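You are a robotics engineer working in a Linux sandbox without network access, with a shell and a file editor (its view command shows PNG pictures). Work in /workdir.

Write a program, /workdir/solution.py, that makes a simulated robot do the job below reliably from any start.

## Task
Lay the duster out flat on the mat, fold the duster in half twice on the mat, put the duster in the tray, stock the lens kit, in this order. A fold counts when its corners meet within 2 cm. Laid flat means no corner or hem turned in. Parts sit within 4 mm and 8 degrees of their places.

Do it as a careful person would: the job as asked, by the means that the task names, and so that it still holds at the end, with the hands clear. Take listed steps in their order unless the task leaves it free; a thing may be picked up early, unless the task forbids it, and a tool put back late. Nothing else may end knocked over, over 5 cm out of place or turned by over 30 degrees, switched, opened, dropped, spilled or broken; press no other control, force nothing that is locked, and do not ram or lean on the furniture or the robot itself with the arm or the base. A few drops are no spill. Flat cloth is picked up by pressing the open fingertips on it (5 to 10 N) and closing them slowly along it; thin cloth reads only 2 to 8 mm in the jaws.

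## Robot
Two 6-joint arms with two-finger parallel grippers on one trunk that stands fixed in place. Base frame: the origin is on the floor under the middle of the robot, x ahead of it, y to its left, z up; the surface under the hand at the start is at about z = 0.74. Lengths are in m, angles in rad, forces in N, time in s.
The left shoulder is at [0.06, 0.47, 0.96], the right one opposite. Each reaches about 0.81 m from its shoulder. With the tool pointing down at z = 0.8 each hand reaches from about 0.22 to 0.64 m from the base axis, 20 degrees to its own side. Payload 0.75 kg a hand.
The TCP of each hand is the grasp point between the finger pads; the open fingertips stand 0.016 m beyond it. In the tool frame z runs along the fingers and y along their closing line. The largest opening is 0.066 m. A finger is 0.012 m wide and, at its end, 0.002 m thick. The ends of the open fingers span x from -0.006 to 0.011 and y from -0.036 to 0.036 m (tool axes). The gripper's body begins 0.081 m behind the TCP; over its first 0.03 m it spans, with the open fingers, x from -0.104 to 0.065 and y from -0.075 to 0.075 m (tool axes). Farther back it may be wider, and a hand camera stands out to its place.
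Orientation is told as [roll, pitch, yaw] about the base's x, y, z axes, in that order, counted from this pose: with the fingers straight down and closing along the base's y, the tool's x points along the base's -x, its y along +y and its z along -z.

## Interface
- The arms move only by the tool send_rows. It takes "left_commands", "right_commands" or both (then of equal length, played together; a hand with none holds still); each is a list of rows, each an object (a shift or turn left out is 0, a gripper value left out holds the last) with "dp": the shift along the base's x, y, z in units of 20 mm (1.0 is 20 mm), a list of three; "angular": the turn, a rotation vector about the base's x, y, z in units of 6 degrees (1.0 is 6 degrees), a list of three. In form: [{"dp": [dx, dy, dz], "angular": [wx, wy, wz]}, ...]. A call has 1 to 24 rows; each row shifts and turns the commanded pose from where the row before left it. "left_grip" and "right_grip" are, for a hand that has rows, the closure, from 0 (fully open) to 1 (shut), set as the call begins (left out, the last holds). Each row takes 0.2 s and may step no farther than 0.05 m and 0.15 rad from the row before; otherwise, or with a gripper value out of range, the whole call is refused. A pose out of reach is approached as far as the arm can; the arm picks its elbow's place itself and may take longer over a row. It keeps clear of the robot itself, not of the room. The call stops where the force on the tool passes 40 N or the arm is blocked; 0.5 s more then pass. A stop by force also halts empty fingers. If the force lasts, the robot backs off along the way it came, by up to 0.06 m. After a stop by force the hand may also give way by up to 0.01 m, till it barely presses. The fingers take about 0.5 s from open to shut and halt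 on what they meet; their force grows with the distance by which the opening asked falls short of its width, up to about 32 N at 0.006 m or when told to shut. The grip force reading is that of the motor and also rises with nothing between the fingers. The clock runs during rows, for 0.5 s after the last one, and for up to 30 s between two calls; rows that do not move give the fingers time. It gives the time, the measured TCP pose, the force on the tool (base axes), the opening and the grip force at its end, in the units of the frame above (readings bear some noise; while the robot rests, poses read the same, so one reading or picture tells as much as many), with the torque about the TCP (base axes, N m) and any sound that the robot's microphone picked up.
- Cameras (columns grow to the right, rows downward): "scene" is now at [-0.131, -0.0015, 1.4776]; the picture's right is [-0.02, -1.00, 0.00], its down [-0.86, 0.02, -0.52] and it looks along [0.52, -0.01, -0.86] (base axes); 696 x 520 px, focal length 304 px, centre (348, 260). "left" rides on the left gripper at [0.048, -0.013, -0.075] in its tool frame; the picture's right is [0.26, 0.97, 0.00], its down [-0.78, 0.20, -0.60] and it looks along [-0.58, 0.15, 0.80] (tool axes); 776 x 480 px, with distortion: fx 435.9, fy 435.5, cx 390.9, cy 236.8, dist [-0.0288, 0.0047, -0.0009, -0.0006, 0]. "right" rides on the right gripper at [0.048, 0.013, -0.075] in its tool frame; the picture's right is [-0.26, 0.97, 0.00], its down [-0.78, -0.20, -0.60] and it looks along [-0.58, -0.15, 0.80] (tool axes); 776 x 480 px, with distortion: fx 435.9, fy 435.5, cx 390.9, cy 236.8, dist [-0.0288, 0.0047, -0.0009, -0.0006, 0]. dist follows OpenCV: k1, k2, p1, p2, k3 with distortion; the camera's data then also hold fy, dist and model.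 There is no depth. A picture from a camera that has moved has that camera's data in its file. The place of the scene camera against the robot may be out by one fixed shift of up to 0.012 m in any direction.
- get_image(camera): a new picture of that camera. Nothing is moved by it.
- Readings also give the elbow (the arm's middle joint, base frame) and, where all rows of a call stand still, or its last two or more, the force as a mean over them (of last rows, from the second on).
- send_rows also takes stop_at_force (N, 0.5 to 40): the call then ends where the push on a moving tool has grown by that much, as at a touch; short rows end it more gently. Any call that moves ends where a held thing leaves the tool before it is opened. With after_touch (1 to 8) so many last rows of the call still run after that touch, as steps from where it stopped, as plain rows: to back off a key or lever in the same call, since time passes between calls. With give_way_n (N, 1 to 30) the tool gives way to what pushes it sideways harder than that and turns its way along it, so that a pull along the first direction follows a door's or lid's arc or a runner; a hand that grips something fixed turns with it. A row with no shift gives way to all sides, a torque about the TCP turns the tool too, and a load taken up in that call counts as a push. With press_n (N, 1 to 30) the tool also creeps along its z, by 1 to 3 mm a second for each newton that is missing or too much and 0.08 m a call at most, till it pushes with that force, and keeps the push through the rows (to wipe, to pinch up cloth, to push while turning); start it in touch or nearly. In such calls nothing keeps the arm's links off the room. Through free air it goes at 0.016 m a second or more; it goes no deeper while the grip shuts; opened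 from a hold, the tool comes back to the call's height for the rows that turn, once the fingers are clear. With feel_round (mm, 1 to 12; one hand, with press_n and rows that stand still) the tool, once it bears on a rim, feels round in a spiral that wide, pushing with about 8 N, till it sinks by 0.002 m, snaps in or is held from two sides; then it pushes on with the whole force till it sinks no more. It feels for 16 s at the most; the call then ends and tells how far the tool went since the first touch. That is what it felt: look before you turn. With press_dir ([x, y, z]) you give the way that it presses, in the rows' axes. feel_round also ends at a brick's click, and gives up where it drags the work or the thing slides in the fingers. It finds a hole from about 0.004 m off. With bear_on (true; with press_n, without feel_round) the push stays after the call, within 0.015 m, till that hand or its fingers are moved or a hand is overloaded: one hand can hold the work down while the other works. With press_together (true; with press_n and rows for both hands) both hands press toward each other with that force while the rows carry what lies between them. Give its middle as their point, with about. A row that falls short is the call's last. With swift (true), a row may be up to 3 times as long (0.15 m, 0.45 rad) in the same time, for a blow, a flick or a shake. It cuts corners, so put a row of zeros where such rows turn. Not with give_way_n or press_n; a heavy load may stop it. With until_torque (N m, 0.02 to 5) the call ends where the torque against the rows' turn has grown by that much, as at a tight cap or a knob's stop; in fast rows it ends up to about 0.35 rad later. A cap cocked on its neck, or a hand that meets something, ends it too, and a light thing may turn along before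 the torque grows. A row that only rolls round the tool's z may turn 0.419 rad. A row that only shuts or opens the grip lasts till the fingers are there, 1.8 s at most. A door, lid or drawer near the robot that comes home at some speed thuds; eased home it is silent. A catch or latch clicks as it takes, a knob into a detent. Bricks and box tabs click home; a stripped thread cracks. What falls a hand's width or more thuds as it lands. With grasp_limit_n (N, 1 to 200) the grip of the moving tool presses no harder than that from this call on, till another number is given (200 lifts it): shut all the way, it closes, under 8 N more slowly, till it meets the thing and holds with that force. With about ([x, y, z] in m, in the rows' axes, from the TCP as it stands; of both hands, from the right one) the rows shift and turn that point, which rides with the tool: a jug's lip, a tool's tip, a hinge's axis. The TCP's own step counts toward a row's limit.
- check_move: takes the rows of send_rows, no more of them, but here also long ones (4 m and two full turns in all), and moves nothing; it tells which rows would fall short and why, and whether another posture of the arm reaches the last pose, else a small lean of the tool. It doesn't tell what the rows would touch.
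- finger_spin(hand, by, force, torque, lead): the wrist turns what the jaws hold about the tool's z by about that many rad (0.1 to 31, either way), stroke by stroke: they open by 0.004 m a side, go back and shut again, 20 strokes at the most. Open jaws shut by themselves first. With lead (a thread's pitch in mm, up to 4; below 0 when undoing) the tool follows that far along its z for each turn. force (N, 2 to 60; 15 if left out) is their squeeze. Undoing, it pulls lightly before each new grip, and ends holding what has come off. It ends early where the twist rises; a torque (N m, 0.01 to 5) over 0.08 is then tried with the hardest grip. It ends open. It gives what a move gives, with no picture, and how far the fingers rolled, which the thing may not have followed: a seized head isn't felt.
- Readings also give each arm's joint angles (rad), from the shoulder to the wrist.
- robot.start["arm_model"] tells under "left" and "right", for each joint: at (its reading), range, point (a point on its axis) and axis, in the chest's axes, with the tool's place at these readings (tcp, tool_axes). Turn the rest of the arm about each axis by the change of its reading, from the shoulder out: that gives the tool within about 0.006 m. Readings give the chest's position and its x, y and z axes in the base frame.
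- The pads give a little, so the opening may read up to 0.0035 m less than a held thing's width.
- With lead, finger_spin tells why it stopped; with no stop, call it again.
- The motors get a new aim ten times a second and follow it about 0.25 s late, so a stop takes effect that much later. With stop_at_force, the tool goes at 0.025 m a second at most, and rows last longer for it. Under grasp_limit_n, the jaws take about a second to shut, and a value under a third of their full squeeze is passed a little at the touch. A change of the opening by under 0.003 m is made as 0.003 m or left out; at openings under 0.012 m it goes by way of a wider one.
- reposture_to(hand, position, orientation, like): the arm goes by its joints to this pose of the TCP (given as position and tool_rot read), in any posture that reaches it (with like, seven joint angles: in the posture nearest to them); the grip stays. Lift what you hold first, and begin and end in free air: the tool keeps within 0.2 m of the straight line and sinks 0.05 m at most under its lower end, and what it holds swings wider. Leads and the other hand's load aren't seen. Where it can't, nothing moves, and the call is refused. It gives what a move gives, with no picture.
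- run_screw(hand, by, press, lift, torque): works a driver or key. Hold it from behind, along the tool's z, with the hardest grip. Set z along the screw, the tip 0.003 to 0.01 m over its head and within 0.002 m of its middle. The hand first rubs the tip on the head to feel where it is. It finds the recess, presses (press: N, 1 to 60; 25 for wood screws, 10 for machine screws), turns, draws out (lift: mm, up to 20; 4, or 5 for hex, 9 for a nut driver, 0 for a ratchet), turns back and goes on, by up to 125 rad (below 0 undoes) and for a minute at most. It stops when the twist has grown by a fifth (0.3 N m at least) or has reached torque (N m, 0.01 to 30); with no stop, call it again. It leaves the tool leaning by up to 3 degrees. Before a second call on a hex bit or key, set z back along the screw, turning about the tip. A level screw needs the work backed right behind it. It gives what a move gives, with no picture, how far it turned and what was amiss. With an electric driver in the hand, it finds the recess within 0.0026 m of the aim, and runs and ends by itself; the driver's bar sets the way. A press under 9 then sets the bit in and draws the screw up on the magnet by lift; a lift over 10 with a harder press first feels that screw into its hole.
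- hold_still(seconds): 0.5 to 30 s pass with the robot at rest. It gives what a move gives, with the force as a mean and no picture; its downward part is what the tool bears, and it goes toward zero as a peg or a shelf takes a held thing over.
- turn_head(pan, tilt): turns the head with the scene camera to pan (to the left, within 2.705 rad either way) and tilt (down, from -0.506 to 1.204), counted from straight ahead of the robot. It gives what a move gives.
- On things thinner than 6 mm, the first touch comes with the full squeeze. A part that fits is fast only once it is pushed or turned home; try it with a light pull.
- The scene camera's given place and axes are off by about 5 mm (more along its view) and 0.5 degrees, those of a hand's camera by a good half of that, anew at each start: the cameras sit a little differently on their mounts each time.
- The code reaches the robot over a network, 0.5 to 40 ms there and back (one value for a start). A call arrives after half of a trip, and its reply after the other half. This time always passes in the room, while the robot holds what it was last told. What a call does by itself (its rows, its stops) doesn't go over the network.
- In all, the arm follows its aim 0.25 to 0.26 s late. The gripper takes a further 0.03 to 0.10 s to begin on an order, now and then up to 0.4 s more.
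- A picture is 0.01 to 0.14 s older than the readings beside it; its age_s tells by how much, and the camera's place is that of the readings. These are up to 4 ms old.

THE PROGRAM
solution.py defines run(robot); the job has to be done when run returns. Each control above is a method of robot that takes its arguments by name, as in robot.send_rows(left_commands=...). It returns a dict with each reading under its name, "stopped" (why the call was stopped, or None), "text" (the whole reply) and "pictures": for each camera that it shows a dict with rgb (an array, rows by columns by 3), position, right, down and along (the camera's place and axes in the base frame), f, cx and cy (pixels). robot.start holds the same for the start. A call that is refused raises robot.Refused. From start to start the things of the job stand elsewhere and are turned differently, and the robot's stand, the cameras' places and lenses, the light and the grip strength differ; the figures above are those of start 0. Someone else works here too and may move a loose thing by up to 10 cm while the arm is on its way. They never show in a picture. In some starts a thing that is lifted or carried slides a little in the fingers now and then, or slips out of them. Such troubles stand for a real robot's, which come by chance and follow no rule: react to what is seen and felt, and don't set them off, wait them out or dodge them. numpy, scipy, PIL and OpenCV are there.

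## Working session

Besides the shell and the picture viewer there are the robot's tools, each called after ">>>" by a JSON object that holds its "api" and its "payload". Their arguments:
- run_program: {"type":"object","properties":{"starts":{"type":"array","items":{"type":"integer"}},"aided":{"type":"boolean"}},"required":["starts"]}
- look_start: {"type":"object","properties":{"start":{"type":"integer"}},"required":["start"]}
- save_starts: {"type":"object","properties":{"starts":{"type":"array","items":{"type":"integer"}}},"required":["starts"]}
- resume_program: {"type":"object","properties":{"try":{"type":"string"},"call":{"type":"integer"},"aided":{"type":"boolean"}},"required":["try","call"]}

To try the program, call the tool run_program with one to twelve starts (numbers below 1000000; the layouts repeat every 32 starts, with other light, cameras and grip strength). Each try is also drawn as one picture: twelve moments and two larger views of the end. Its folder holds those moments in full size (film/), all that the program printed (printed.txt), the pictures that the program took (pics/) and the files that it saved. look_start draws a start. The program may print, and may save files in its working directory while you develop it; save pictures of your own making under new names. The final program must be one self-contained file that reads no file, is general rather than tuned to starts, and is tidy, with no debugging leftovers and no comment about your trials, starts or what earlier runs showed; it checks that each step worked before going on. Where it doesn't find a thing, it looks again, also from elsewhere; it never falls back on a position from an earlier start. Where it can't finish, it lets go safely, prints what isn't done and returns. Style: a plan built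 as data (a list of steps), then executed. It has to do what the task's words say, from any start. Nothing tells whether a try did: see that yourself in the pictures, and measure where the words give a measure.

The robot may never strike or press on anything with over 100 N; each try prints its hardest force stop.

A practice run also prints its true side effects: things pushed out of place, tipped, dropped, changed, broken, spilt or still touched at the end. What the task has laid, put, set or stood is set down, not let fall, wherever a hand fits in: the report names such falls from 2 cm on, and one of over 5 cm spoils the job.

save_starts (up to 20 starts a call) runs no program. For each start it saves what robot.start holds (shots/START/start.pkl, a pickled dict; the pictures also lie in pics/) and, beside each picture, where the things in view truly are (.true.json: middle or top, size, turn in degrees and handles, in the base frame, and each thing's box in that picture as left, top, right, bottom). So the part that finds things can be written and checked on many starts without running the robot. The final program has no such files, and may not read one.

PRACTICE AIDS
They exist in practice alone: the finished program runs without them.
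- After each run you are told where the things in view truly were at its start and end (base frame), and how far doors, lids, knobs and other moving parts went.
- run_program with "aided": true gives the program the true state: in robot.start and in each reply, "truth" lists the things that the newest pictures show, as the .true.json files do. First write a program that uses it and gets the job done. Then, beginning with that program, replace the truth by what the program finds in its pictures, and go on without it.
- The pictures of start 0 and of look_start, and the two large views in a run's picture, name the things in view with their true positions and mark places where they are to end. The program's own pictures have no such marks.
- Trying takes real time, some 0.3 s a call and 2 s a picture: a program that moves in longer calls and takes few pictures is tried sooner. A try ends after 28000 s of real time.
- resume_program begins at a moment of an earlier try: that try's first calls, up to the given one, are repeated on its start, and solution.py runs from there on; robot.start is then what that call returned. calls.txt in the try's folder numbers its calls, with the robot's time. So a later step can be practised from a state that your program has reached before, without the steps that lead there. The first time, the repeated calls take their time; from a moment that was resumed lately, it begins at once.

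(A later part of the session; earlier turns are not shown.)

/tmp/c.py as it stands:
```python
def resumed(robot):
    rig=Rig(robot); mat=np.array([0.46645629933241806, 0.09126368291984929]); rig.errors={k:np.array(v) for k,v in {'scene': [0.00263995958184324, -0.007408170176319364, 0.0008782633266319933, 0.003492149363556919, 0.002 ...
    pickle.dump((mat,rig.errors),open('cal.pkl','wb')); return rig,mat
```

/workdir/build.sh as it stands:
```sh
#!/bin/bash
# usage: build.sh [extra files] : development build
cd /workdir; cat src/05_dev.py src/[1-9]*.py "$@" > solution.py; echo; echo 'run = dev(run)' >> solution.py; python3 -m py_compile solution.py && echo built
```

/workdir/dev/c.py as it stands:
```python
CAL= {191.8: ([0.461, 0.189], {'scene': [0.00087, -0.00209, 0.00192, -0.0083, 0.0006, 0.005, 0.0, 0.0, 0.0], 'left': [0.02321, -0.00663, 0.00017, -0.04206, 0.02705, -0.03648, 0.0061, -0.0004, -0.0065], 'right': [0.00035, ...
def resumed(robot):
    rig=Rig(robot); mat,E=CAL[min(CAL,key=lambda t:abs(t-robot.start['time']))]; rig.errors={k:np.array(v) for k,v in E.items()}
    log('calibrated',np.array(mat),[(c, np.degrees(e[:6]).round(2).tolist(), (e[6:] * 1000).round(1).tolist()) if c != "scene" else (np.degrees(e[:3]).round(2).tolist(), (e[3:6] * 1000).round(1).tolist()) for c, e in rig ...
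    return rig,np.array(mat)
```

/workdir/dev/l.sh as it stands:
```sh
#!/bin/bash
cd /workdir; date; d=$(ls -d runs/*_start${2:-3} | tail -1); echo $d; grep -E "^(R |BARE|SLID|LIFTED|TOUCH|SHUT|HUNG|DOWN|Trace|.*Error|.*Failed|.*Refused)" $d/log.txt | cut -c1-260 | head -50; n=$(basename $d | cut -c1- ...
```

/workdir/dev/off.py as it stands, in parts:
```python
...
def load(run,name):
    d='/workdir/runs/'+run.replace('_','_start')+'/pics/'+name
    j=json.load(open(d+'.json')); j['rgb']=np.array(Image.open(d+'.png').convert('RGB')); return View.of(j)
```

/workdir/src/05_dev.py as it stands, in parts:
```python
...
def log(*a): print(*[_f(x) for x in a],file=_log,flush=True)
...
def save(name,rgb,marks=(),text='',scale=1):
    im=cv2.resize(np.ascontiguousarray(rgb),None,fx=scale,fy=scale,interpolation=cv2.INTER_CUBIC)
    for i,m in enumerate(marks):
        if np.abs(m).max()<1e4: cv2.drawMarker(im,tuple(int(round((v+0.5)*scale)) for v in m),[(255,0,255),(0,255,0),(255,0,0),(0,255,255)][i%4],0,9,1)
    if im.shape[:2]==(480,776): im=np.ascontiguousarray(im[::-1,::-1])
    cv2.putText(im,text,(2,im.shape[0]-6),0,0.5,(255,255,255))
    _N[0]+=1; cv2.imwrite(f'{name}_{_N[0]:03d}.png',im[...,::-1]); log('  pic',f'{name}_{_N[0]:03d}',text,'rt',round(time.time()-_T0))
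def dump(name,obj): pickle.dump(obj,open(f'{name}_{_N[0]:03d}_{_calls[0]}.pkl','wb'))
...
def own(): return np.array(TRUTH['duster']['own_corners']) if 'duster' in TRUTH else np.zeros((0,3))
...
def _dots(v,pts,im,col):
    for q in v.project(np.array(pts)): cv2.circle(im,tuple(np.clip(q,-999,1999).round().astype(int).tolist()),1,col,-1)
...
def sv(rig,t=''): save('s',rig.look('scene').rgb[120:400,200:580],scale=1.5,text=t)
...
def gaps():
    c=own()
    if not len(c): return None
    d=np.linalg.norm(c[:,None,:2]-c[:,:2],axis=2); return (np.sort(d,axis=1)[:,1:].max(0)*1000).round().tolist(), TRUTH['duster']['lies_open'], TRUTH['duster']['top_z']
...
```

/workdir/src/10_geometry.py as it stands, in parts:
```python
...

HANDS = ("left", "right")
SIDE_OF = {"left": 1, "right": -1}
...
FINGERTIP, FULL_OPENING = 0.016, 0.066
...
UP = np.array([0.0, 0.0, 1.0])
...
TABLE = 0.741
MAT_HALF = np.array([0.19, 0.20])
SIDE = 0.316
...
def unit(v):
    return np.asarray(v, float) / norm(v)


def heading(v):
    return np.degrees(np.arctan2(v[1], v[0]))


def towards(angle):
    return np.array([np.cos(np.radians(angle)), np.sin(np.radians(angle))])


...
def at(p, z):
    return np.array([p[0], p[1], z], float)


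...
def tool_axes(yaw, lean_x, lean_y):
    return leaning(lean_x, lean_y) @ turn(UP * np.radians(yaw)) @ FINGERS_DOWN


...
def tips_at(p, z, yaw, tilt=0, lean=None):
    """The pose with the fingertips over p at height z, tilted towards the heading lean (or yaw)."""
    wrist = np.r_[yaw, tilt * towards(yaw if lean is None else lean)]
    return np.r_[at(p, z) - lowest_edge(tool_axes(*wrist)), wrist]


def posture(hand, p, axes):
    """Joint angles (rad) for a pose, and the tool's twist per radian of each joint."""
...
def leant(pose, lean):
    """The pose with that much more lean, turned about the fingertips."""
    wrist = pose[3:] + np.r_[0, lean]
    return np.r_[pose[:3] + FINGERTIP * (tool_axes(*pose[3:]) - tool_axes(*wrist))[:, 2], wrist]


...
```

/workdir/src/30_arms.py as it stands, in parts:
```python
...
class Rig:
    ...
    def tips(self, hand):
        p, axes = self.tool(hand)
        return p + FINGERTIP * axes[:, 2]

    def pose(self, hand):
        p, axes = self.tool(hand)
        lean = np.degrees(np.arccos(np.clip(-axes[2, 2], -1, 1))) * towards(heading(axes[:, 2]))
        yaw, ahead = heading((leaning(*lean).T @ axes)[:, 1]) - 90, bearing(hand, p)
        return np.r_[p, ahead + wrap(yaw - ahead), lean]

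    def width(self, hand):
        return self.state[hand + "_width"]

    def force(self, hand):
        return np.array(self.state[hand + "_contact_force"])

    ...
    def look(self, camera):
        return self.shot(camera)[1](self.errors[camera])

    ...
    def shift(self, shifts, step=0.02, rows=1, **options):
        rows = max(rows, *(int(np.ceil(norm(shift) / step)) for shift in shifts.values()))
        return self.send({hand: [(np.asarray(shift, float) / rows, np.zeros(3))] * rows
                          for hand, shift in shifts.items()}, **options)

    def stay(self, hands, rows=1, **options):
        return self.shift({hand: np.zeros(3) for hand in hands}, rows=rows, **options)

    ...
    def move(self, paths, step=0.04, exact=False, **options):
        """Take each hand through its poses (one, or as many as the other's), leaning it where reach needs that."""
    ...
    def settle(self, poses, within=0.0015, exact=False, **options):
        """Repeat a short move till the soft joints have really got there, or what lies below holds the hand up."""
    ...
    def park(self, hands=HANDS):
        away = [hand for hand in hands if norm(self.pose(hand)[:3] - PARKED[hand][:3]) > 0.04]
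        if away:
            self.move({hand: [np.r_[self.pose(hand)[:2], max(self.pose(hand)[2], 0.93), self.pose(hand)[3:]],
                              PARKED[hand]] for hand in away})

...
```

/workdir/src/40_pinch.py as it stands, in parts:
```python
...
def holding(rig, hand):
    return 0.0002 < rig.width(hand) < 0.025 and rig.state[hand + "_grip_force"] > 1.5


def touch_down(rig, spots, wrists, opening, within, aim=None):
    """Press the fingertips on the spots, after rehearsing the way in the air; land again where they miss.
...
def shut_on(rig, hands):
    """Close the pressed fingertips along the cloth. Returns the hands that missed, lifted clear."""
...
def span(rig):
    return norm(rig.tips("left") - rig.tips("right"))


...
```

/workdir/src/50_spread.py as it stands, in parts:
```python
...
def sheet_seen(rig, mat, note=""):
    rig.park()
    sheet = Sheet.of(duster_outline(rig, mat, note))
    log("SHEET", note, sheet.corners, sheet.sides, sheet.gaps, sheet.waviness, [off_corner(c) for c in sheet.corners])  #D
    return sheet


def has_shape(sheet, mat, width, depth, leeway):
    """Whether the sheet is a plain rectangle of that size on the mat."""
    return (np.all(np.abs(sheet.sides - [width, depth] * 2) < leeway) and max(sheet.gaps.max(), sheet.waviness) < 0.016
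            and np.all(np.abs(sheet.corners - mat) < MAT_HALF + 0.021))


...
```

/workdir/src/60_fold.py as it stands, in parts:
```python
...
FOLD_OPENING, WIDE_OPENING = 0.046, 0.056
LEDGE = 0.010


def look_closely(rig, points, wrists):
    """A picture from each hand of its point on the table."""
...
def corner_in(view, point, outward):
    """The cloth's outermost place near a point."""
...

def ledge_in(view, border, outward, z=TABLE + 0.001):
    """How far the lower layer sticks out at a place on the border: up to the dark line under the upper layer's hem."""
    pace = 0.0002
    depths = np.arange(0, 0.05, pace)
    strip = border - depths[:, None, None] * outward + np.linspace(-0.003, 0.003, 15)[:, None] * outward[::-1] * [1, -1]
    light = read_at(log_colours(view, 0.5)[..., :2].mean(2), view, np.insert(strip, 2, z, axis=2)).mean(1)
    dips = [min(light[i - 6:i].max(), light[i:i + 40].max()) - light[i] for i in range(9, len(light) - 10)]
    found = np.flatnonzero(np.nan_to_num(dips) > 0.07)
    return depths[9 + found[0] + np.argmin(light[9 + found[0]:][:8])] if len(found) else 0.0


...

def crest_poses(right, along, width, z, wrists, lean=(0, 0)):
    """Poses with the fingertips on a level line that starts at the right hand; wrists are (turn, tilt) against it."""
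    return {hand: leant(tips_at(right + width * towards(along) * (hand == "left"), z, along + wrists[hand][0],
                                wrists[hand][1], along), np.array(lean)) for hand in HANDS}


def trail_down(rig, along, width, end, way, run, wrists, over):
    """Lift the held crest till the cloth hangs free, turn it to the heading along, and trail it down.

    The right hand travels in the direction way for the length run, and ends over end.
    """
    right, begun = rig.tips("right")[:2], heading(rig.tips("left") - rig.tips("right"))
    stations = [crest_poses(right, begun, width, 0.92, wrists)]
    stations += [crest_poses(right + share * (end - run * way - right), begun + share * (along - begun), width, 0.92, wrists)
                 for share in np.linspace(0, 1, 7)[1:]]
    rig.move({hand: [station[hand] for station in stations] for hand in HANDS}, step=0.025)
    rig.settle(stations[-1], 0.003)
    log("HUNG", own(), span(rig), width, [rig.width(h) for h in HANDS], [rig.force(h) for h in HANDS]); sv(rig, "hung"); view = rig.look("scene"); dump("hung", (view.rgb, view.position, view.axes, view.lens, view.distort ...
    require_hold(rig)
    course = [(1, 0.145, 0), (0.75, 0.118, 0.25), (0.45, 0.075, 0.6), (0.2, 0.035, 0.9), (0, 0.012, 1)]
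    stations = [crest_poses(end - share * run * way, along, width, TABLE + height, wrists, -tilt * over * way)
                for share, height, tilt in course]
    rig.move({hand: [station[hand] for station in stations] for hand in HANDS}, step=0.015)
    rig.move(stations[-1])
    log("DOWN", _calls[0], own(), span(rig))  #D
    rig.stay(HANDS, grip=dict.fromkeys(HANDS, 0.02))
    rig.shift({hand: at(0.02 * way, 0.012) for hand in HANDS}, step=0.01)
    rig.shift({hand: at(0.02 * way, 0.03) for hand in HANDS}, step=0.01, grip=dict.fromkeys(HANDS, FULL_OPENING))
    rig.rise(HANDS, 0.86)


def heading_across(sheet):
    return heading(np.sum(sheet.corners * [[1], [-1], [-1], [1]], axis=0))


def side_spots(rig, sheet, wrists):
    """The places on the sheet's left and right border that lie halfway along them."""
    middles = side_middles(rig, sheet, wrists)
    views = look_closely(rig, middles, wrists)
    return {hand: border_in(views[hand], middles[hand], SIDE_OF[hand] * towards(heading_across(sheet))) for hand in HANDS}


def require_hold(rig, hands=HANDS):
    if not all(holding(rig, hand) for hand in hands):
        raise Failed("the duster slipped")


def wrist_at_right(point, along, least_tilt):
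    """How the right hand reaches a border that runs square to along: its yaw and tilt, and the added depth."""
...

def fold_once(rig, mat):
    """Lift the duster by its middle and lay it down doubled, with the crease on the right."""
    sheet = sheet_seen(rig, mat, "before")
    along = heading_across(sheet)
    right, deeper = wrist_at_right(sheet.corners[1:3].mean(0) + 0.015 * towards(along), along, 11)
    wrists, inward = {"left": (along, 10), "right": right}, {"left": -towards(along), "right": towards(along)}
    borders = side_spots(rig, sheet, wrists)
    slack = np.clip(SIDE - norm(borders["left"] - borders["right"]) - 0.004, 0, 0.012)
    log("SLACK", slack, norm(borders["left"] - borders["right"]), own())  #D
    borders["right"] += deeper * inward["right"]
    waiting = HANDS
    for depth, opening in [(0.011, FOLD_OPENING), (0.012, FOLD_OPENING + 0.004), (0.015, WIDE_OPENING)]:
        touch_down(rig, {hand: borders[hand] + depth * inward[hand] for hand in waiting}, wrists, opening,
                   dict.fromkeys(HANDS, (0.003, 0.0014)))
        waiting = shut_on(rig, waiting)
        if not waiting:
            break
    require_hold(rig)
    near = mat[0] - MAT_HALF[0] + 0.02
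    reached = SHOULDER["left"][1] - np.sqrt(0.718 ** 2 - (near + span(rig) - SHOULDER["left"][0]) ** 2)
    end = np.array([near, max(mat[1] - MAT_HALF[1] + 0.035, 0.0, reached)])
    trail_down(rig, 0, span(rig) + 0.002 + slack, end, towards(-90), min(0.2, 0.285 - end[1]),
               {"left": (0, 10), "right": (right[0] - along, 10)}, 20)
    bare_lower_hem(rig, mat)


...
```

View /workdir/pics/a.png

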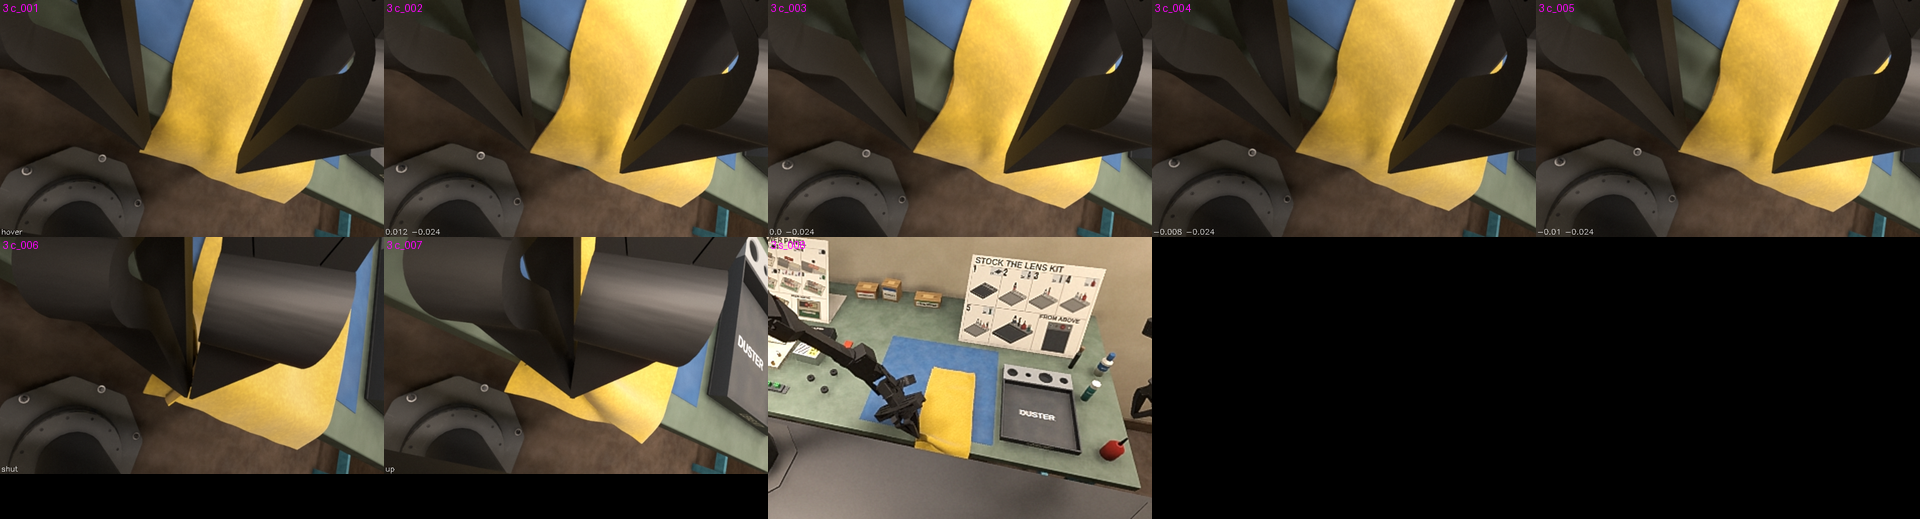

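```bash
cd /workdir; python3 - <<'E'
exec(open('src/10_geometry.py').read())
import pickle,glob
s=pickle.load(open(sorted(glob.glob('shots/*/start.pkl'))[0],'rb'))
for j in s['arm_model']['left']['joints'] if 'joints' in s['arm_model']['left'] else []: print(j['range'])
def J(h,p,yaw,tilt,head):
    w=np.r_[yaw,tilt*towards(head)]; a=tool_axes(*w); return posture(h,np.array(p)-FINGERTIP*a[:,2],a)[0].round(2)
for p in [(0.305,0.10,0.757),(0.305,0.16,0.757),(0.305,0.24,0.757),(0.355,0.2,0.757)]:
    for head in (-50,-65,-80,-95):
        print(p,head,[J('left',p,head,t,head)[2:].tolist() for t in (15,28,40)])
print()
for p in [(0.45,-0.02,0.755),(0.45,0.03,0.755),(0.49,0.06,0.755),(0.45,0.11,0.755)]:
    for head in (60,75,90):
        print(p,head,[J('right',p,y,42,head)[2:].tolist() for y in (-90,-110,-130)])
E
```

```text
(0.305, 0.1, 0.757) -50 [[1.75, 0.08, 0.44, -0.2], [1.94, 0.79, 0.1, -0.92], [2.07, 2.79, 0.31, -2.94]]
(0.305, 0.1, 0.757) -65 [[1.75, -0.1, 0.44, 0.26], [1.93, -0.89, 0.12, 1.06], [2.07, -2.69, 0.32, 2.87]]
(0.305, 0.1, 0.757) -80 [[1.73, -0.25, 0.49, 0.68], [1.9, -1.04, 0.28, 1.49], [2.02, -2.01, 0.4, 2.51]]
(0.305, 0.1, 0.757) -95 [[1.69, -0.34, 0.56, 1.03], [1.83, -0.95, 0.45, 1.68], [1.92, -1.53, 0.54, 2.32]]
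(0.305, 0.16, 0.757) -50 [[1.95, 0.03, 0.33, -0.06], [2.13, 2.72, 0.05, -2.75], [2.26, 3.07, 0.42, -3.11]]
(0.305, 0.16, 0.757) -65 [[1.95, -0.2, 0.35, 0.45], [2.11, -1.67, 0.14, 1.94], [2.24, -2.58, 0.44, 2.9]]
(0.305, 0.16, 0.757) -80 [[1.92, -0.36, 0.41, 0.88], [2.07, -1.31, 0.3, 1.89], [2.17, -2.01, 0.49, 2.66]]
(0.305, 0.16, 0.757) -95 [[1.88, -0.43, 0.5, 1.23], [1.99, -1.07, 0.46, 1.94], [2.06, -1.54, 0.6, 2.49]]
(0.305, 0.24, 0.757) -50 [[2.18, -0.16, 0.23, 0.3], [2.34, -2.67, 0.18, 2.83], [2.46, -2.9, 0.57, 3.1]]
(0.305, 0.24, 0.757) -65 [[2.16, -0.43, 0.28, 0.85], [2.31, -1.9, 0.26, 2.39], [2.41, -2.37, 0.57, 2.96]]
(0.305, 0.24, 0.757) -80 [[2.13, -0.53, 0.36, 1.24], [2.25, -1.44, 0.37, 2.24], [2.32, -1.86, 0.6, 2.79]]
(0.305, 0.24, 0.757) -95 [[2.09, -0.54, 0.45, 1.53], [2.16, -1.13, 0.5, 2.22], [2.2, -1.44, 0.68, 2.64]]
(0.355, 0.2, 0.757) -50 [[1.93, -0.11, 0.35, 0.26], [2.11, -1.84, 0.09, 1.99], [2.23, -2.82, 0.42, 3.0]]
(0.355, 0.2, 0.757) -65 [[1.91, -0.3, 0.4, 0.72], [2.07, -1.38, 0.24, 1.84], [2.18, -2.21, 0.46, 2.73]]
(0.355, 0.2, 0.757) -80 [[1.88, -0.4, 0.47, 1.09], [2.01, -1.14, 0.4, 1.89], [2.09, -1.69, 0.55, 2.52]]
(0.355, 0.2, 0.757) -95 [[1.83, -0.43, 0.56, 1.39], [1.92, -0.95, 0.56, 1.97], [1.97, -1.31, 0.68, 2.41]]

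(0.45, -0.02, 0.755) 60 [[1.43, 1.39, 0.17, 1.04], [1.43, 1.39, 0.17, 1.39], [1.43, 1.39, 0.17, 1.74]]
(0.45, -0.02, 0.755) 75 [[1.36, 1.22, 0.41, 1.23], [1.36, 1.22, 0.41, 1.58], [1.36, 1.22, 0.41, 1.93]]
(0.45, -0.02, 0.755) 90 [[1.22, 1.05, 0.65, 1.43], [1.22, 1.05, 0.65, 1.78], [1.22, 1.05, 0.65, 2.13]]
(0.45, 0.03, 0.755) 60 [[1.24, 0.75, 0.18, 1.74], [1.24, 0.75, 0.18, 2.09], [1.24, 0.75, 0.18, 2.44]]
(0.45, 0.03, 0.755) 75 [[1.16, 0.99, 0.4, 1.53], [1.16, 0.99, 0.4, 1.88], [1.16, 0.99, 0.4, 2.23]]
(0.45, 0.03, 0.755) 90 [[1.01, 0.94, 0.66, 1.63], [1.01, 0.94, 0.66, 1.98], [1.01, 0.94, 0.66, 2.33]]
(0.49, 0.06, 0.755) 60 [[0.93, 0.43, 0.33, 2.06], [0.93, 0.43, 0.33, 2.41], [0.93, 0.43, 0.33, 2.76]]
(0.49, 0.06, 0.755) 75 [[0.82, 0.73, 0.53, 1.82], [0.82, 0.73, 0.53, 2.17], [0.82, 0.73, 0.53, 2.52]]
(0.49, 0.06, 0.755) 90 [[0.6, 0.76, 0.81, 1.87], [0.6, 0.76, 0.81, 2.22], [0.6, 0.76, 0.81, 2.57]]
(0.45, 0.11, 0.755) 60 [[0.81, 0.17, 0.35, 2.4], [0.81, 0.17, 0.35, 2.75], [0.81, 0.17, 0.35, 3.1]]
(0.45, 0.11, 0.755) 75 [[0.73, 0.59, 0.51, 2.04], [0.73, 0.59, 0.51, 2.39], [0.73, 0.59, 0.51, 2.74]]
(0.45, 0.11, 0.755) 90 [[0.51, 0.69, 0.78, 2.02], [0.51, 0.69, 0.78, 2.37], [0.51, 0.69, 0.78, 2.72]]
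```

```bash
cd /workdir; cat > dev/g6.py <<'E'
def mid_pose(mid, yaw, tilt, head, back=0.0):
    wrist=np.r_[yaw,tilt*towards(head)]
    return np.r_[mid - (FINGERTIP+back)*tool_axes(*wrist)[:,2], wrist]
def cp(rig,h,text,pts=()):
    v=rig.look(h); im=v.rgb.copy(); _dots(v,own(),im,(255,0,0)); 
    if len(pts): _dots(v,pts,im,(255,0,255))
    save('c',im,text=text); dump('ramp',(v.rgb,v.position,v.axes,v.lens,v.distortion,rig.tips('right'),own())); return v
def grasp(rig):
    c=own(); K=c[np.argsort(c[:,0])[:2]].mean(0); M=rig.tips('right')
    line=np.linspace(K,M,12)
    e=unit(M-[0.01,0,0]-K); W=(-78,35,-75); z=tool_axes(*mid_pose(K,*W)[3:])[:,2]
    mid=K+0.036*e+0.012*z+[0.008,0,0]
    log('R mid',K,M,mid)
    rig.move({'left':[np.r_[0.33,0.26,0.86,-85,25*towards(-85)],mid_pose(mid,*W,0.06)]},exact=True,grip={'left':0.055})
    for back in (0.04,0.0):
        rig.settle({'left':mid_pose(mid,*W,back)},0.002,exact=True); cp(rig,'left',f'b{back}',line); log('R at',_calls[0],rig.tips('left'),rig.force('left'))
    L=['left']
    rig.stay(L,grip={'left':0},grasp_limit_n=30); rig.stay(L,grip={'left':0},grasp_limit_n=200)
    cp(rig,'left','shut'); log('R shut',_calls[0],rig.width('left'),rig.width('right'),own(),span(rig))
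    require_hold(rig)
def run(robot):
    rig,mat=resumed(robot); rig.look('scene')
    grasp(rig)
    w=span(rig); y0=-0.012
    def st(x,z,l,r,y=y0): return {'left':mid_pose(np.array([x,y+w,TABLE+z]),*l),'right':mid_pose(np.array([x,y,TABLE+z]),*r)}
    def go(ss,text,step=0.02):
        ok=rig.move({h:[s[h] for s in ss] for h in HANDS},step=step,exact=True); rig.move(ss[-1],exact=True)
        for h in HANDS: cp(rig,h,f'{h} {text}')
        sv(rig,text); log('R',text,_calls[0],ok,[(rig.pose(h)-ss[-1][h])[:3] for h in HANDS],[rig.width(h) for h in HANDS],own())
    go([st(0.32,0.11,(-85,22,-80),(-30,40,90)),st(0.25,0.12,(-85,22,-80),(-30,40,90))],'back')
    c=own(); far=c[np.argsort(c[:,0])[2:]].mean(0); dy=far[1]-c[np.argsort(c[:,0])[:2],1].mean()
    xe=far[0]-0.016
    go([st(0.31,0.125,(-88,20,-85),(-70,42,85)),st(xe-0.07,0.075,(-90,18,-90),(-105,42,80)),st(xe-0.02,0.035,(-90,15,-95),(-125,42,80))],'over')
    go([st(xe,0.012,(-90,15,-95),(-130,42,80))],'down',0.01)
    rig.stay(HANDS,grip=dict.fromkeys(HANDS,0.02))
    rig.shift({h:np.array([0.008,0,0.025]) for h in HANDS},step=0.008)
    rig.shift({h:0.05*UP for h in HANDS})
    for h in HANDS: cp(rig,h,f'{h} end')
    rig.park(); sv(rig); log('R end',own(),gaps())
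E
./build.sh /tmp/c.py dev/g0b.py dev/g6.py
```

```text
built
```

>>> {"api": "resume_program", "payload": {"try": "111_start3", "call": 177, "aided": true}}

```text
start 3: the program ran to its end; ended at 261 s after 32 calls; force stops 0; side effects: none; picture: runs/115_start3/film.png
truly, at the start (base frame, m): duster middle [0.411, 0.043, 0.76], its own corners [[0.383, 0.104, 0.741], [0.418, 0.064, 0.759], [0.461, -0.078, 0.742], [0.361, 0.016, 0.746]], 20% lying open; mat top [0.463, 0.089, 0.741], turned -90.0 degrees; tray top [0.403, -0.236, 0.744], turned -90.0 degrees; lens spray bottle middle [0.622, -0.447, 0.788], turned 27.0 degrees; lens brush middle [0.629, -0.357, 0.79], turned -71.0 degrees; air blower middle [0.317, -0.422, 0.79], turned -60.0 degrees; swab tube middle [0.501, -0.386, 0.78], turned 1.0 degrees; tray middle [0.435, -0.236, 0.752], turned -90.0 degrees
truly, at the end (base frame, m): duster middle [0.431, 0.048, 0.745], its own corners [[0.508, 0.103, 0.742], [0.489, 0.127, 0.741], [0.523, 0.123, 0.743], [0.489, 0.134, 0.741]], 28% lying open; mat top [0.463, 0.089, 0.741], turned -90.0 degrees; tray top [0.403, -0.236, 0.744], turned -90.0 degrees; lens spray bottle middle [0.622, -0.447, 0.788], turned 27.0 degrees; lens brush middle [0.629, -0.357, 0.79], turned -71.0 degrees; air blower middle [0.317, -0.422, 0.79], turned -60.0 degrees; swab tube middle [0.501, -0.386, 0.78], turned 1.0 degrees; thumb nut middle [0.348, 0.434, 0.747], turned -90.0 degrees; screw terminal middle [0.323, 0.584, 0.756], turned -90.0 degrees; thumb nut middle [0.383, 0.499, 0.747], turned -90.0 degrees; thumb nut middle [0.423, 0.434, 0.747], turned -90.0 degrees; screw terminal middle [0.323, 0.616, 0.756], turned -90.0 degrees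; supply module middle [0.473, 0.544, 0.761], turned -95.0 degrees; tray middle [0.435, -0.236, 0.752], turned -90.0 degrees; clamp bar middle [0.538, 0.439, 0.744], turned 0.0 degrees
```

```bash
cd /workdir; dev/l.sh c,s; grep SHORT $(ls -d runs/*_start3 | tail -1)/log.txt | cut -c1-250 | head -5
```

```text
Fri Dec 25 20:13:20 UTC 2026
runs/115_start3
R mid [0.284, 0.122, 0.742] [0.328, 0.036, 0.847] [0.302, 0.094, 0.76]
R at 4 [0.298, 0.116, 0.792] [-0.6, 1.2, 0.9]
R at 6 [0.303, 0.093, 0.759] [-0.9, 0.9, 2.0]
R shut 9 0.0018 0.0022 [[0.603, 0.097, 0.743], [0.583, 0.117, 0.743], [0.28, 0.124, 0.753], [0.289, 0.114, 0.744]] 0.1104
R back 14 True [[-0.001, -0.002, 0.001], [-0.0, 0.002, 0.005]] [0.0018, 0.0022] [[0.508, 0.103, 0.744], [0.488, 0.124, 0.743], [0.237, 0.136, 0.873], [0.239, 0.131, 0.849]]
R over 19 True [[-0.001, -0.002, -0.001], [-0.002, 0.001, -0.0]] [0.0018, 0.0022] [[0.508, 0.104, 0.743], [0.487, 0.125, 0.743], [0.461, 0.134, 0.791], [0.462, 0.131, 0.765]]
R down 24 True [[0.001, -0.001, 0.001], [-0.001, 0.003, 0.001]] [0.0019, 0.0023] [[0.508, 0.103, 0.741], [0.49, 0.124, 0.742], [0.487, 0.131, 0.771], [0.482, 0.131, 0.75]]
R end [[0.508, 0.103, 0.742], [0.489, 0.127, 0.741], [0.523, 0.123, 0.743], [0.489, 0.134, 0.741]] [[25.0, 36.0, 36.0], 0.28, 0.77]
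(1920, 801)
```

View /workdir/pics/a.png

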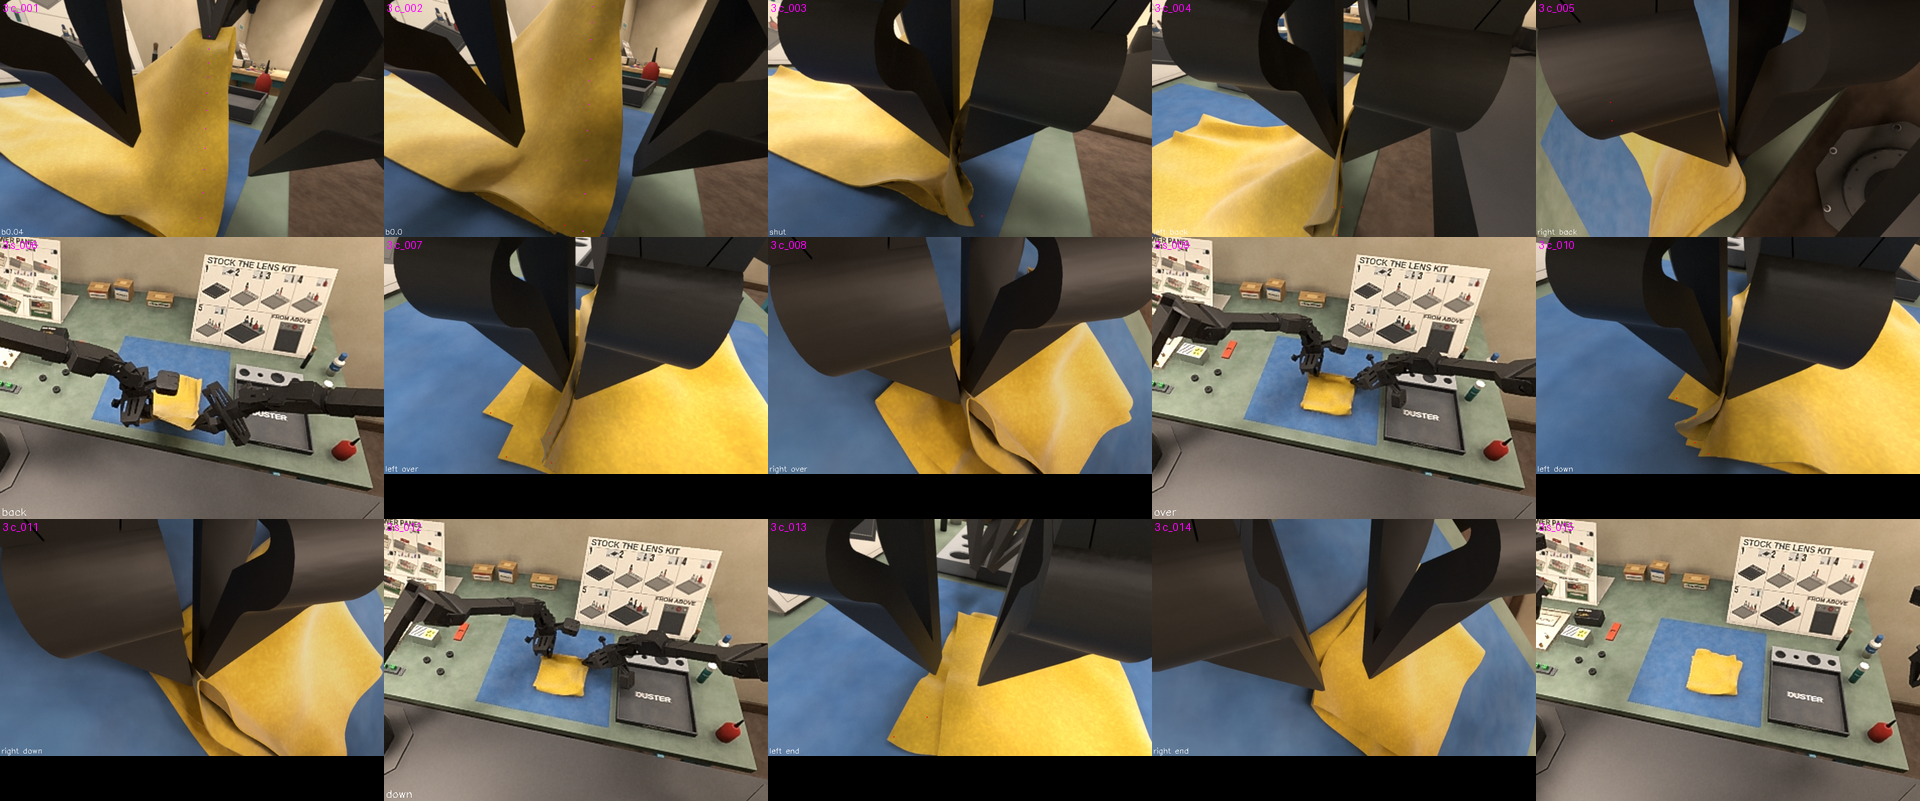

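```bash
cd /workdir; cp -r src /tmp/src_bak_k; python3 - <<'E'
s=open('src/60_fold.py').read()
def part(a,b): return s[s.index(a):s.index(b)]
new=s[:s.index('def ledge_in')].replace('LEDGE = 0.010\n','')
new+=part('def heading_across','def fold_once')
new+='''def crest_poses(right, along, width, z, wrists, lean=(0, 0)):
    """Poses with the fingertips on a level line that starts at the right hand; wrists are (turn, tilt) against it."""
    return {hand: leant(tips_at(right + width * towards(along) * (hand == "left"), z, along + wrists[hand][0],
                                wrists[hand][1], along), np.array(lean)) for hand in HANDS}


def follow(rig, stations, **options):
    rig.move({hand: [station[hand] for station in stations] for hand in HANDS}, **options)
    require_hold(rig)


def trail_doubled(rig, width, end, wrists):
    """Lift the held crest till the cloth hangs free, turn it to run ahead, and trail it down to the right."""
    run = 0.175
    right, begun = rig.tips("right")[:2], heading(rig.tips("left") - rig.tips("right"))
    stations = [crest_poses(right + share * (end + [0, run] - right), (1 - share) * begun, width, 0.92, wrists)
                for share in np.linspace(0, 1, 7)]
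    follow(rig, stations, step=0.025)
    rig.settle(stations[-1], 0.003)
    rig.look("scene"); log("R hung", own(), span(rig), width, [rig.pose(h)[3:].round() for h in HANDS])  #D
    course = [(1, 0.145, 0), (0.78, 0.118, 0.25), (0.52, 0.075, 0.6), (0.3, 0.035, 0.9), (0.14, 0.012, 1), (0, 0.01, 1)]
    stations = [crest_poses(end + [0, share * run], 0, width, TABLE + height, wrists, (0, 20 * lean))
                for share, height, lean in course]
    follow(rig, stations[:-1], step=0.015)
    for _ in range(2):
        follow(rig, stations[-1:], step=0.01)
    rig.look("scene"); log("R down", _calls[0], own(), span(rig), rig.tips("left"), rig.tips("right"), [rig.pose(h)[3:].round() for h in HANDS])  #D


def fold_once(rig, mat):
    """Lift the duster by its middle and lay it down doubled. The right hand keeps the near end of the crease."""
    sheet = sheet_seen(rig, mat, "before")
    log("R flat", own())  #D
    along = heading_across(sheet)
    right, deeper = wrist_at_right(sheet.corners[1:3].mean(0) + 0.015 * towards(along), along, 11)
    wrists, inward = {"left": (along, 10), "right": right}, {"left": -towards(along), "right": towards(along)}
    borders = side_spots(rig, sheet, wrists)
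    slack = np.clip(SIDE - norm(borders["left"] - borders["right"]) - 0.004, 0, 0.012)
    log("SLACK", slack, norm(borders["left"] - borders["right"]), borders)  #D
    borders["right"] += deeper * inward["right"]
    waiting = HANDS
    for depth, opening in [(0.011, FOLD_OPENING), (0.012, FOLD_OPENING + 0.004), (0.015, WIDE_OPENING)]:
        touch_down(rig, {hand: borders[hand] + depth * inward[hand] for hand in waiting}, wrists, opening,
                   dict.fromkeys(HANDS, (0.003, 0.0014)))
        waiting = shut_on(rig, waiting)
        if not waiting:
            break
    require_hold(rig)
    end = np.array([max(0.285, mat[0] - MAT_HALF[0] - 0.005) + 0.011 + deeper, max(0.09, mat[1] - MAT_HALF[1] + 0.03)])
    trail_doubled(rig, span(rig) + 0.002 + slack, end, {"left": (0, 10), "right": (right[0] - along, 5)})
    rig.stay(LEFT, grip={"left": 0.02})
    rig.shift({"left": np.array([0, -0.02, 0.012])}, step=0.01)
    rig.shift({"left": np.array([0, -0.01, 0.03])}, step=0.01, grip={"left": FULL_OPENING})


def loose_corner(rig, end):
    """Where the left hand sees the doubled duster's loose corners, at its far (1) or near (-1) end."""
    guess = rig.tips("right")[:2] + [0.147 + end * SIDE / 2, 0.14]
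    view = look_closely(rig, {"left": guess}, {"left": (-90, 10)})["left"]
    im = view.rgb.copy(); _dots(view, own(), im, (255, 0, 0)); save("c", im, text=f"loose {end} {gaps()}"); dump("loose", (view.rgb, view.position, view.axes, view.lens, view.distortion, guess, end, own()))  #D
    return corner_in(view, guess, np.array([end, 1.0]))


def lies_doubled(rig, mat):
    corners = [loose_corner(rig, end) for end in (1, -1)]
    log("R doubled", _calls[0], own(), gaps(), corners, rig.tips("right"))  #D
    return holding(rig, "right")


def between_tips(point, yaw, tilt, lean, back=0.0):
    """The pose with the middle of the fingertips that far short of a point."""
    wrist = np.r_[yaw, tilt * towards(lean)]
    return np.r_[point - (FINGERTIP + back) * tool_axes(*wrist)[:, 2], wrist]


RAMP = dict(slope=42, head=-52, s=0.040, bite=0.014, inside=0.008, wrist=(-66, 35, -74))


def take_loose_corners(rig, corner):
    """Stand the near edge up by the crease, and take both layers by their faces, close to their corners."""
    length = (corner - rig.tips("right")[:2])[1]
    slope, ahead = np.radians(RAMP["slope"]), towards(RAMP["head"])
    edge, into = np.r_[np.cos(slope) * ahead, np.sin(slope)], np.r_[np.sin(slope) * ahead, -np.cos(slope)]
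    foot = at(corner, TABLE + 0.002)
    top = between_tips(foot + (length - 0.003) * edge + 0.011 * into, -30, 45, 88)
    halfway = (top + rig.pose("right")) / 2 + [-0.012, -0.012, 0.006, 0, 0, 0]
    rig.move({"right": [halfway, top]}, step=0.012)
    rig.settle({"right": top}, 0.003)
    spot = foot + RAMP["s"] * edge + RAMP["bite"] * into + RAMP["inside"] * at(towards(RAMP["head"] + 90), 0)
    rig.move({"left": between_tips(spot, *RAMP["wrist"], 0.055)}, exact=True, grip={"left": 0.06})
    for back in (0.035, 0.0):
        rig.settle({"left": between_tips(spot, *RAMP["wrist"], back)}, 0.002, exact=True)
        cp(rig, "left", f"b{back}", np.linspace(foot, foot + length * edge, 12)); log("R at", _calls[0], rig.tips("left"), spot, rig.tips("right"), own())  #D
    rig.stay(LEFT, grip={"left": 0}, grasp_limit_n=30)
    rig.stay(LEFT, grip={"left": 0}, grasp_limit_n=200)
    cp(rig, "left", "shut"); log("R shut", _calls[0], rig.width("left"), rig.width("right"), own(), span(rig))  #D
    require_hold(rig)


def fold_twice(rig, mat):
    """Take the near end of the doubled duster, draw the far end into reach, and lay the one on the other."""
    corner = loose_corner(rig, -1)
    y = rig.tips("right")[1]
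    take_loose_corners(rig, corner)
    width = span(rig)
    far = max(0.47, mat[0] - MAT_HALF[0] + 0.168)

    def station(right, along, height, left_wrist, right_wrist):
        places = {"left": right + width * towards(along), "right": right}
        return {hand: between_tips(at(places[hand], TABLE + height), yaw + along - 90, tilt, lean + along - 90)
                for hand, (yaw, tilt, lean) in zip(HANDS, (left_wrist, right_wrist))}

    follow(rig, [station(np.array([x, y]), 90, height, (-85, 22, -80), (-30, 42, 88)) for x, height in [(0.33, 0.11), (far - 0.23, 0.14)]], step=0.02, exact=True)
    sv(rig, "back"); log("R back", _calls[0], own(), [rig.tips(h) for h in HANDS])  #D
    stations = [station(np.array([far - 0.16, y]), 90, 0.125, (-88, 20, -85), (-70, 42, 80)), station(np.array([far - 0.065, y]), 90, 0.06, (-90, 15, -90), (-105, 42, 75))]
    follow(rig, stations, step=0.02, exact=True)
    for h in HANDS: cp(rig, h, f"{h} over")  #D
    c = own(); c = c[c[:, 2] < 0.75]; log("R over", _calls[0], own(), [rig.tips(h) for h in HANDS])
    end = c[np.argsort(c[:, 0])[-2:]].mean(0)[:2] - [0.016, corner[1] - y]
    follow(rig, [station(end - [0.015, 0], 90, 0.03, (-90, 15, -95), (-120, 42, 72)), station(end, 90, 0.012, (-90, 15, -95), (-125, 42, 72))], step=0.01, exact=True)
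    rig.settle(station(end, 90, 0.012, (-90, 15, -95), (-125, 42, 72)), 0.002, exact=True)
    for h in HANDS: cp(rig, h, f"{h} down")  #D
    log("R down", _calls[0], own(), [rig.tips(h) for h in HANDS])  #D
    rig.stay(HANDS, grip=dict.fromkeys(HANDS, 0.02))
    rig.shift(dict.fromkeys(HANDS, np.array([0.008, 0, 0.025])), step=0.008)
    rig.shift(dict.fromkeys(HANDS, 0.05 * UP))
    for h in HANDS: cp(rig, h, f"{h} end")  #D
    log("R end", _calls[0], own(), gaps())  #D


def lies_quartered(rig, mat):
    return has_shape(sheet_seen(rig, mat, "quartered?"), mat, SIDE / 2, SIDE / 2, 0.022)
'''
open('src/60_fold.py','w').write(new)
E
grep -n "^RIGHT\|^LEFT" src/*; cat >> src/05_dev.py <<'E'
def cp(rig,h,text,pts=()):
    v=rig.look(h); im=v.rgb.copy()
    if len(own()): _dots(v,own(),im,(255,0,0))
    if len(pts): _dots(v,pts,im,(255,0,255))
    save('c',im,text=text); dump('cp',(v.rgb,v.position,v.axes,v.lens,v.distortion,text,rig.tips('left'),rig.tips('right'),own())); return v
E
sed -i '/^RIGHT = /d' src/80_kit.py; sed -i 's/^HANDS = ("left", "right")/HANDS, LEFT, RIGHT = ("left", "right"), ("left",), ("right",)/' src/10_geometry.py; grep -n "RIGHT" src/*.py | head -5
cat > dev/h1.py <<'E'
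MAXCALLS[0]=200
def run(robot):
    rig,mat=resumed(robot)
    fold_once(rig,mat); lies_doubled(rig,mat); fold_twice(rig,mat); rig.park(); sv(rig); log('R final',own(),gaps())
E
./build.sh /tmp/c.py dev/h1.py
```

```text
src/80_kit.py:5:RIGHT = ["right"]
src/10_geometry.py:18:HANDS, LEFT, RIGHT = ("left", "right"), ("left",), ("right",)
src/80_kit.py:75:    rig.stay(RIGHT)
src/80_kit.py:128:    rig.stay(RIGHT, grip={"right": 0}, grasp_limit_n=part.squeeze)
src/80_kit.py:130:        rig.stay(RIGHT, grip={"right": opening_for(part)})
src/80_kit.py:165:            rig.stay(RIGHT, rows=4, **PRESS)

built
```

>>> {"api": "resume_program", "payload": {"try": "072_start3", "call": 120, "aided": true}}

```text
start 3: the program ran to its end; ended at 238 s after 66 calls; force stops 0; side effects: lens cloth is still touched; picture: runs/116_start3/film.png
truly, at the start (base frame, m): duster middle [0.411, 0.043, 0.76], its own corners [[0.383, 0.104, 0.741], [0.418, 0.064, 0.759], [0.461, -0.078, 0.742], [0.361, 0.016, 0.746]], 20% lying open; mat top [0.463, 0.089, 0.741], turned -90.0 degrees; tray top [0.403, -0.236, 0.744], turned -90.0 degrees; lens spray bottle middle [0.622, -0.447, 0.788], turned 27.0 degrees; lens brush middle [0.629, -0.357, 0.79], turned -71.0 degrees; air blower middle [0.317, -0.422, 0.79], turned -60.0 degrees; swab tube middle [0.501, -0.386, 0.78], turned 1.0 degrees; tray middle [0.435, -0.236, 0.752], turned -90.0 degrees
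truly, at the end (base frame, m): duster middle [0.439, 0.162, 0.75], its own corners [[0.593, 0.231, 0.743], [0.59, 0.23, 0.744], [0.283, 0.227, 0.743], [0.276, 0.227, 0.741]], 44% lying open; mat top [0.463, 0.089, 0.741], turned -90.0 degrees; tray top [0.403, -0.236, 0.744], turned -90.0 degrees; lens spray bottle middle [0.622, -0.447, 0.788], turned 27.0 degrees; lens brush middle [0.629, -0.357, 0.79], turned -71.0 degrees; air blower middle [0.317, -0.422, 0.79], turned -60.0 degrees; thumb nut middle [0.348, 0.434, 0.747], turned -90.0 degrees; thumb nut middle [0.383, 0.499, 0.747], turned -90.0 degrees; clamp bar middle [0.538, 0.439, 0.744], turned 0.0 degrees; supply module middle [0.473, 0.544, 0.761], turned -95.0 degrees; screw terminal middle [0.323, 0.584, 0.756], turned -90.0 degrees; tray middle [0.435, -0.236, 0.752], turned -90.0 degrees; screw terminal middle [0.323, 0.616, 0.756], turned -90.0 degrees; backup battery middle [0.573, 0.544, 0.761], turned -86.0 degrees
EXC
```

```bash
cd /workdir; dev/l.sh c,s; grep SHORT $(ls -d runs/*_start3 | tail -1)/log.txt | cut -c1-330 | head -5
```

```text
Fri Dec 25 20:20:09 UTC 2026
runs/116_start3
R flat [[0.6, 0.24, 0.741], [0.284, 0.235, 0.741], [0.284, -0.072, 0.741], [0.598, -0.078, 0.741]]
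TOUCH ['left', [0.8, -0.8], [-0.0, -0.2, -0.4], [-4.7, 3.1, 8.5]] ['right', [-1.3, -1.3], [-0.2, 0.5, -0.4], [-2.5, -5.3, 10.1]]
SHUT 26 left 0.0074 14.4 [0.443, 0.238, 0.748] 1.2 [[0.587, 0.242, 0.741], [0.311, 0.237, 0.741], [0.302, -0.074, 0.741], [0.583, -0.075, 0.741]]
SHUT 27 right 0.0023 6.1 [0.444, -0.049, 0.748] 0.7 [[0.587, 0.242, 0.741], [0.311, 0.237, 0.741], [0.302, -0.074, 0.741], [0.583, -0.075, 0.741]]
R hung [[0.593, 0.252, 0.77], [0.585, 0.264, 0.77], [0.279, 0.288, 0.777], [0.286, 0.256, 0.769]] 0.2916 0.2902 [[0.0, 10.0, 0.0], [0.0, 24.0, 61.0]]
R down 39 [[0.593, 0.231, 0.743], [0.59, 0.23, 0.744], [0.282, 0.226, 0.748], [0.276, 0.229, 0.741]] 0.2958 [0.597, 0.091, 0.756] [0.301, 0.088, 0.752] [[0.0, 30.0, 6.0], [0.0, 5.0, 20.0]]
R doubled 50 [[0.593, 0.231, 0.743], [0.59, 0.23, 0.744], [0.282, 0.226, 0.748], [0.276, 0.229, 0.741]] [[7.0, 314.0, 317.0], 0.51, 0.761] [[0.595, 0.234], [0.277, 0.231]] [0.302, 0.089, 0.754]
R at 61 [0.302, 0.224, 0.788] [0.308, 0.206, 0.759] [0.345, 0.143, 0.825] [[0.593, 0.231, 0.743], [0.59, 0.23, 0.744], [0.283, 0.227, 0.743], [0.276, 0.227, 0.741]]
R at 63 [0.307, 0.205, 0.76] [0.308, 0.206, 0.759] [0.345, 0.143, 0.825] [[0.593, 0.231, 0.743], [0.59, 0.23, 0.744], [0.283, 0.227, 0.743], [0.276, 0.227, 0.741]]
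R shut 66 0.0 0.0022 [[0.593, 0.231, 0.743], [0.59, 0.23, 0.744], [0.283, 0.227, 0.743], [0.276, 0.227, 0.741]] 0.0973
Traceback (most recent call last):
<run_path>.Failed: the duster slipped
(1920, 474)
  > 41 216.0 l [0.586, 0.075, 0.773] [0, 29, 6] F[-3.7, 5.0, 1.0] w0.0196/0.1  SHORT pproached as far as the arm can: row 3 (row 3: joint 2 at its end (1 is at the shoulder); short by 0.008 m and 0.0 rad) right_position: [0.3038, 0.0756, 0.763] 
  > 42 217.3 l [0.585, 0.068, 0.792] [0, 29, 6] F[-3.1, 3.9, 0.1] w0.0656/0.0  SHORT pproached as far as the arm can: row 4 (row 4: joint 2 at its end (1 is at the shoulder); short by 0.008 m and 0.0 rad) right_position: [0.3034, 0.0754, 0.7633]
```

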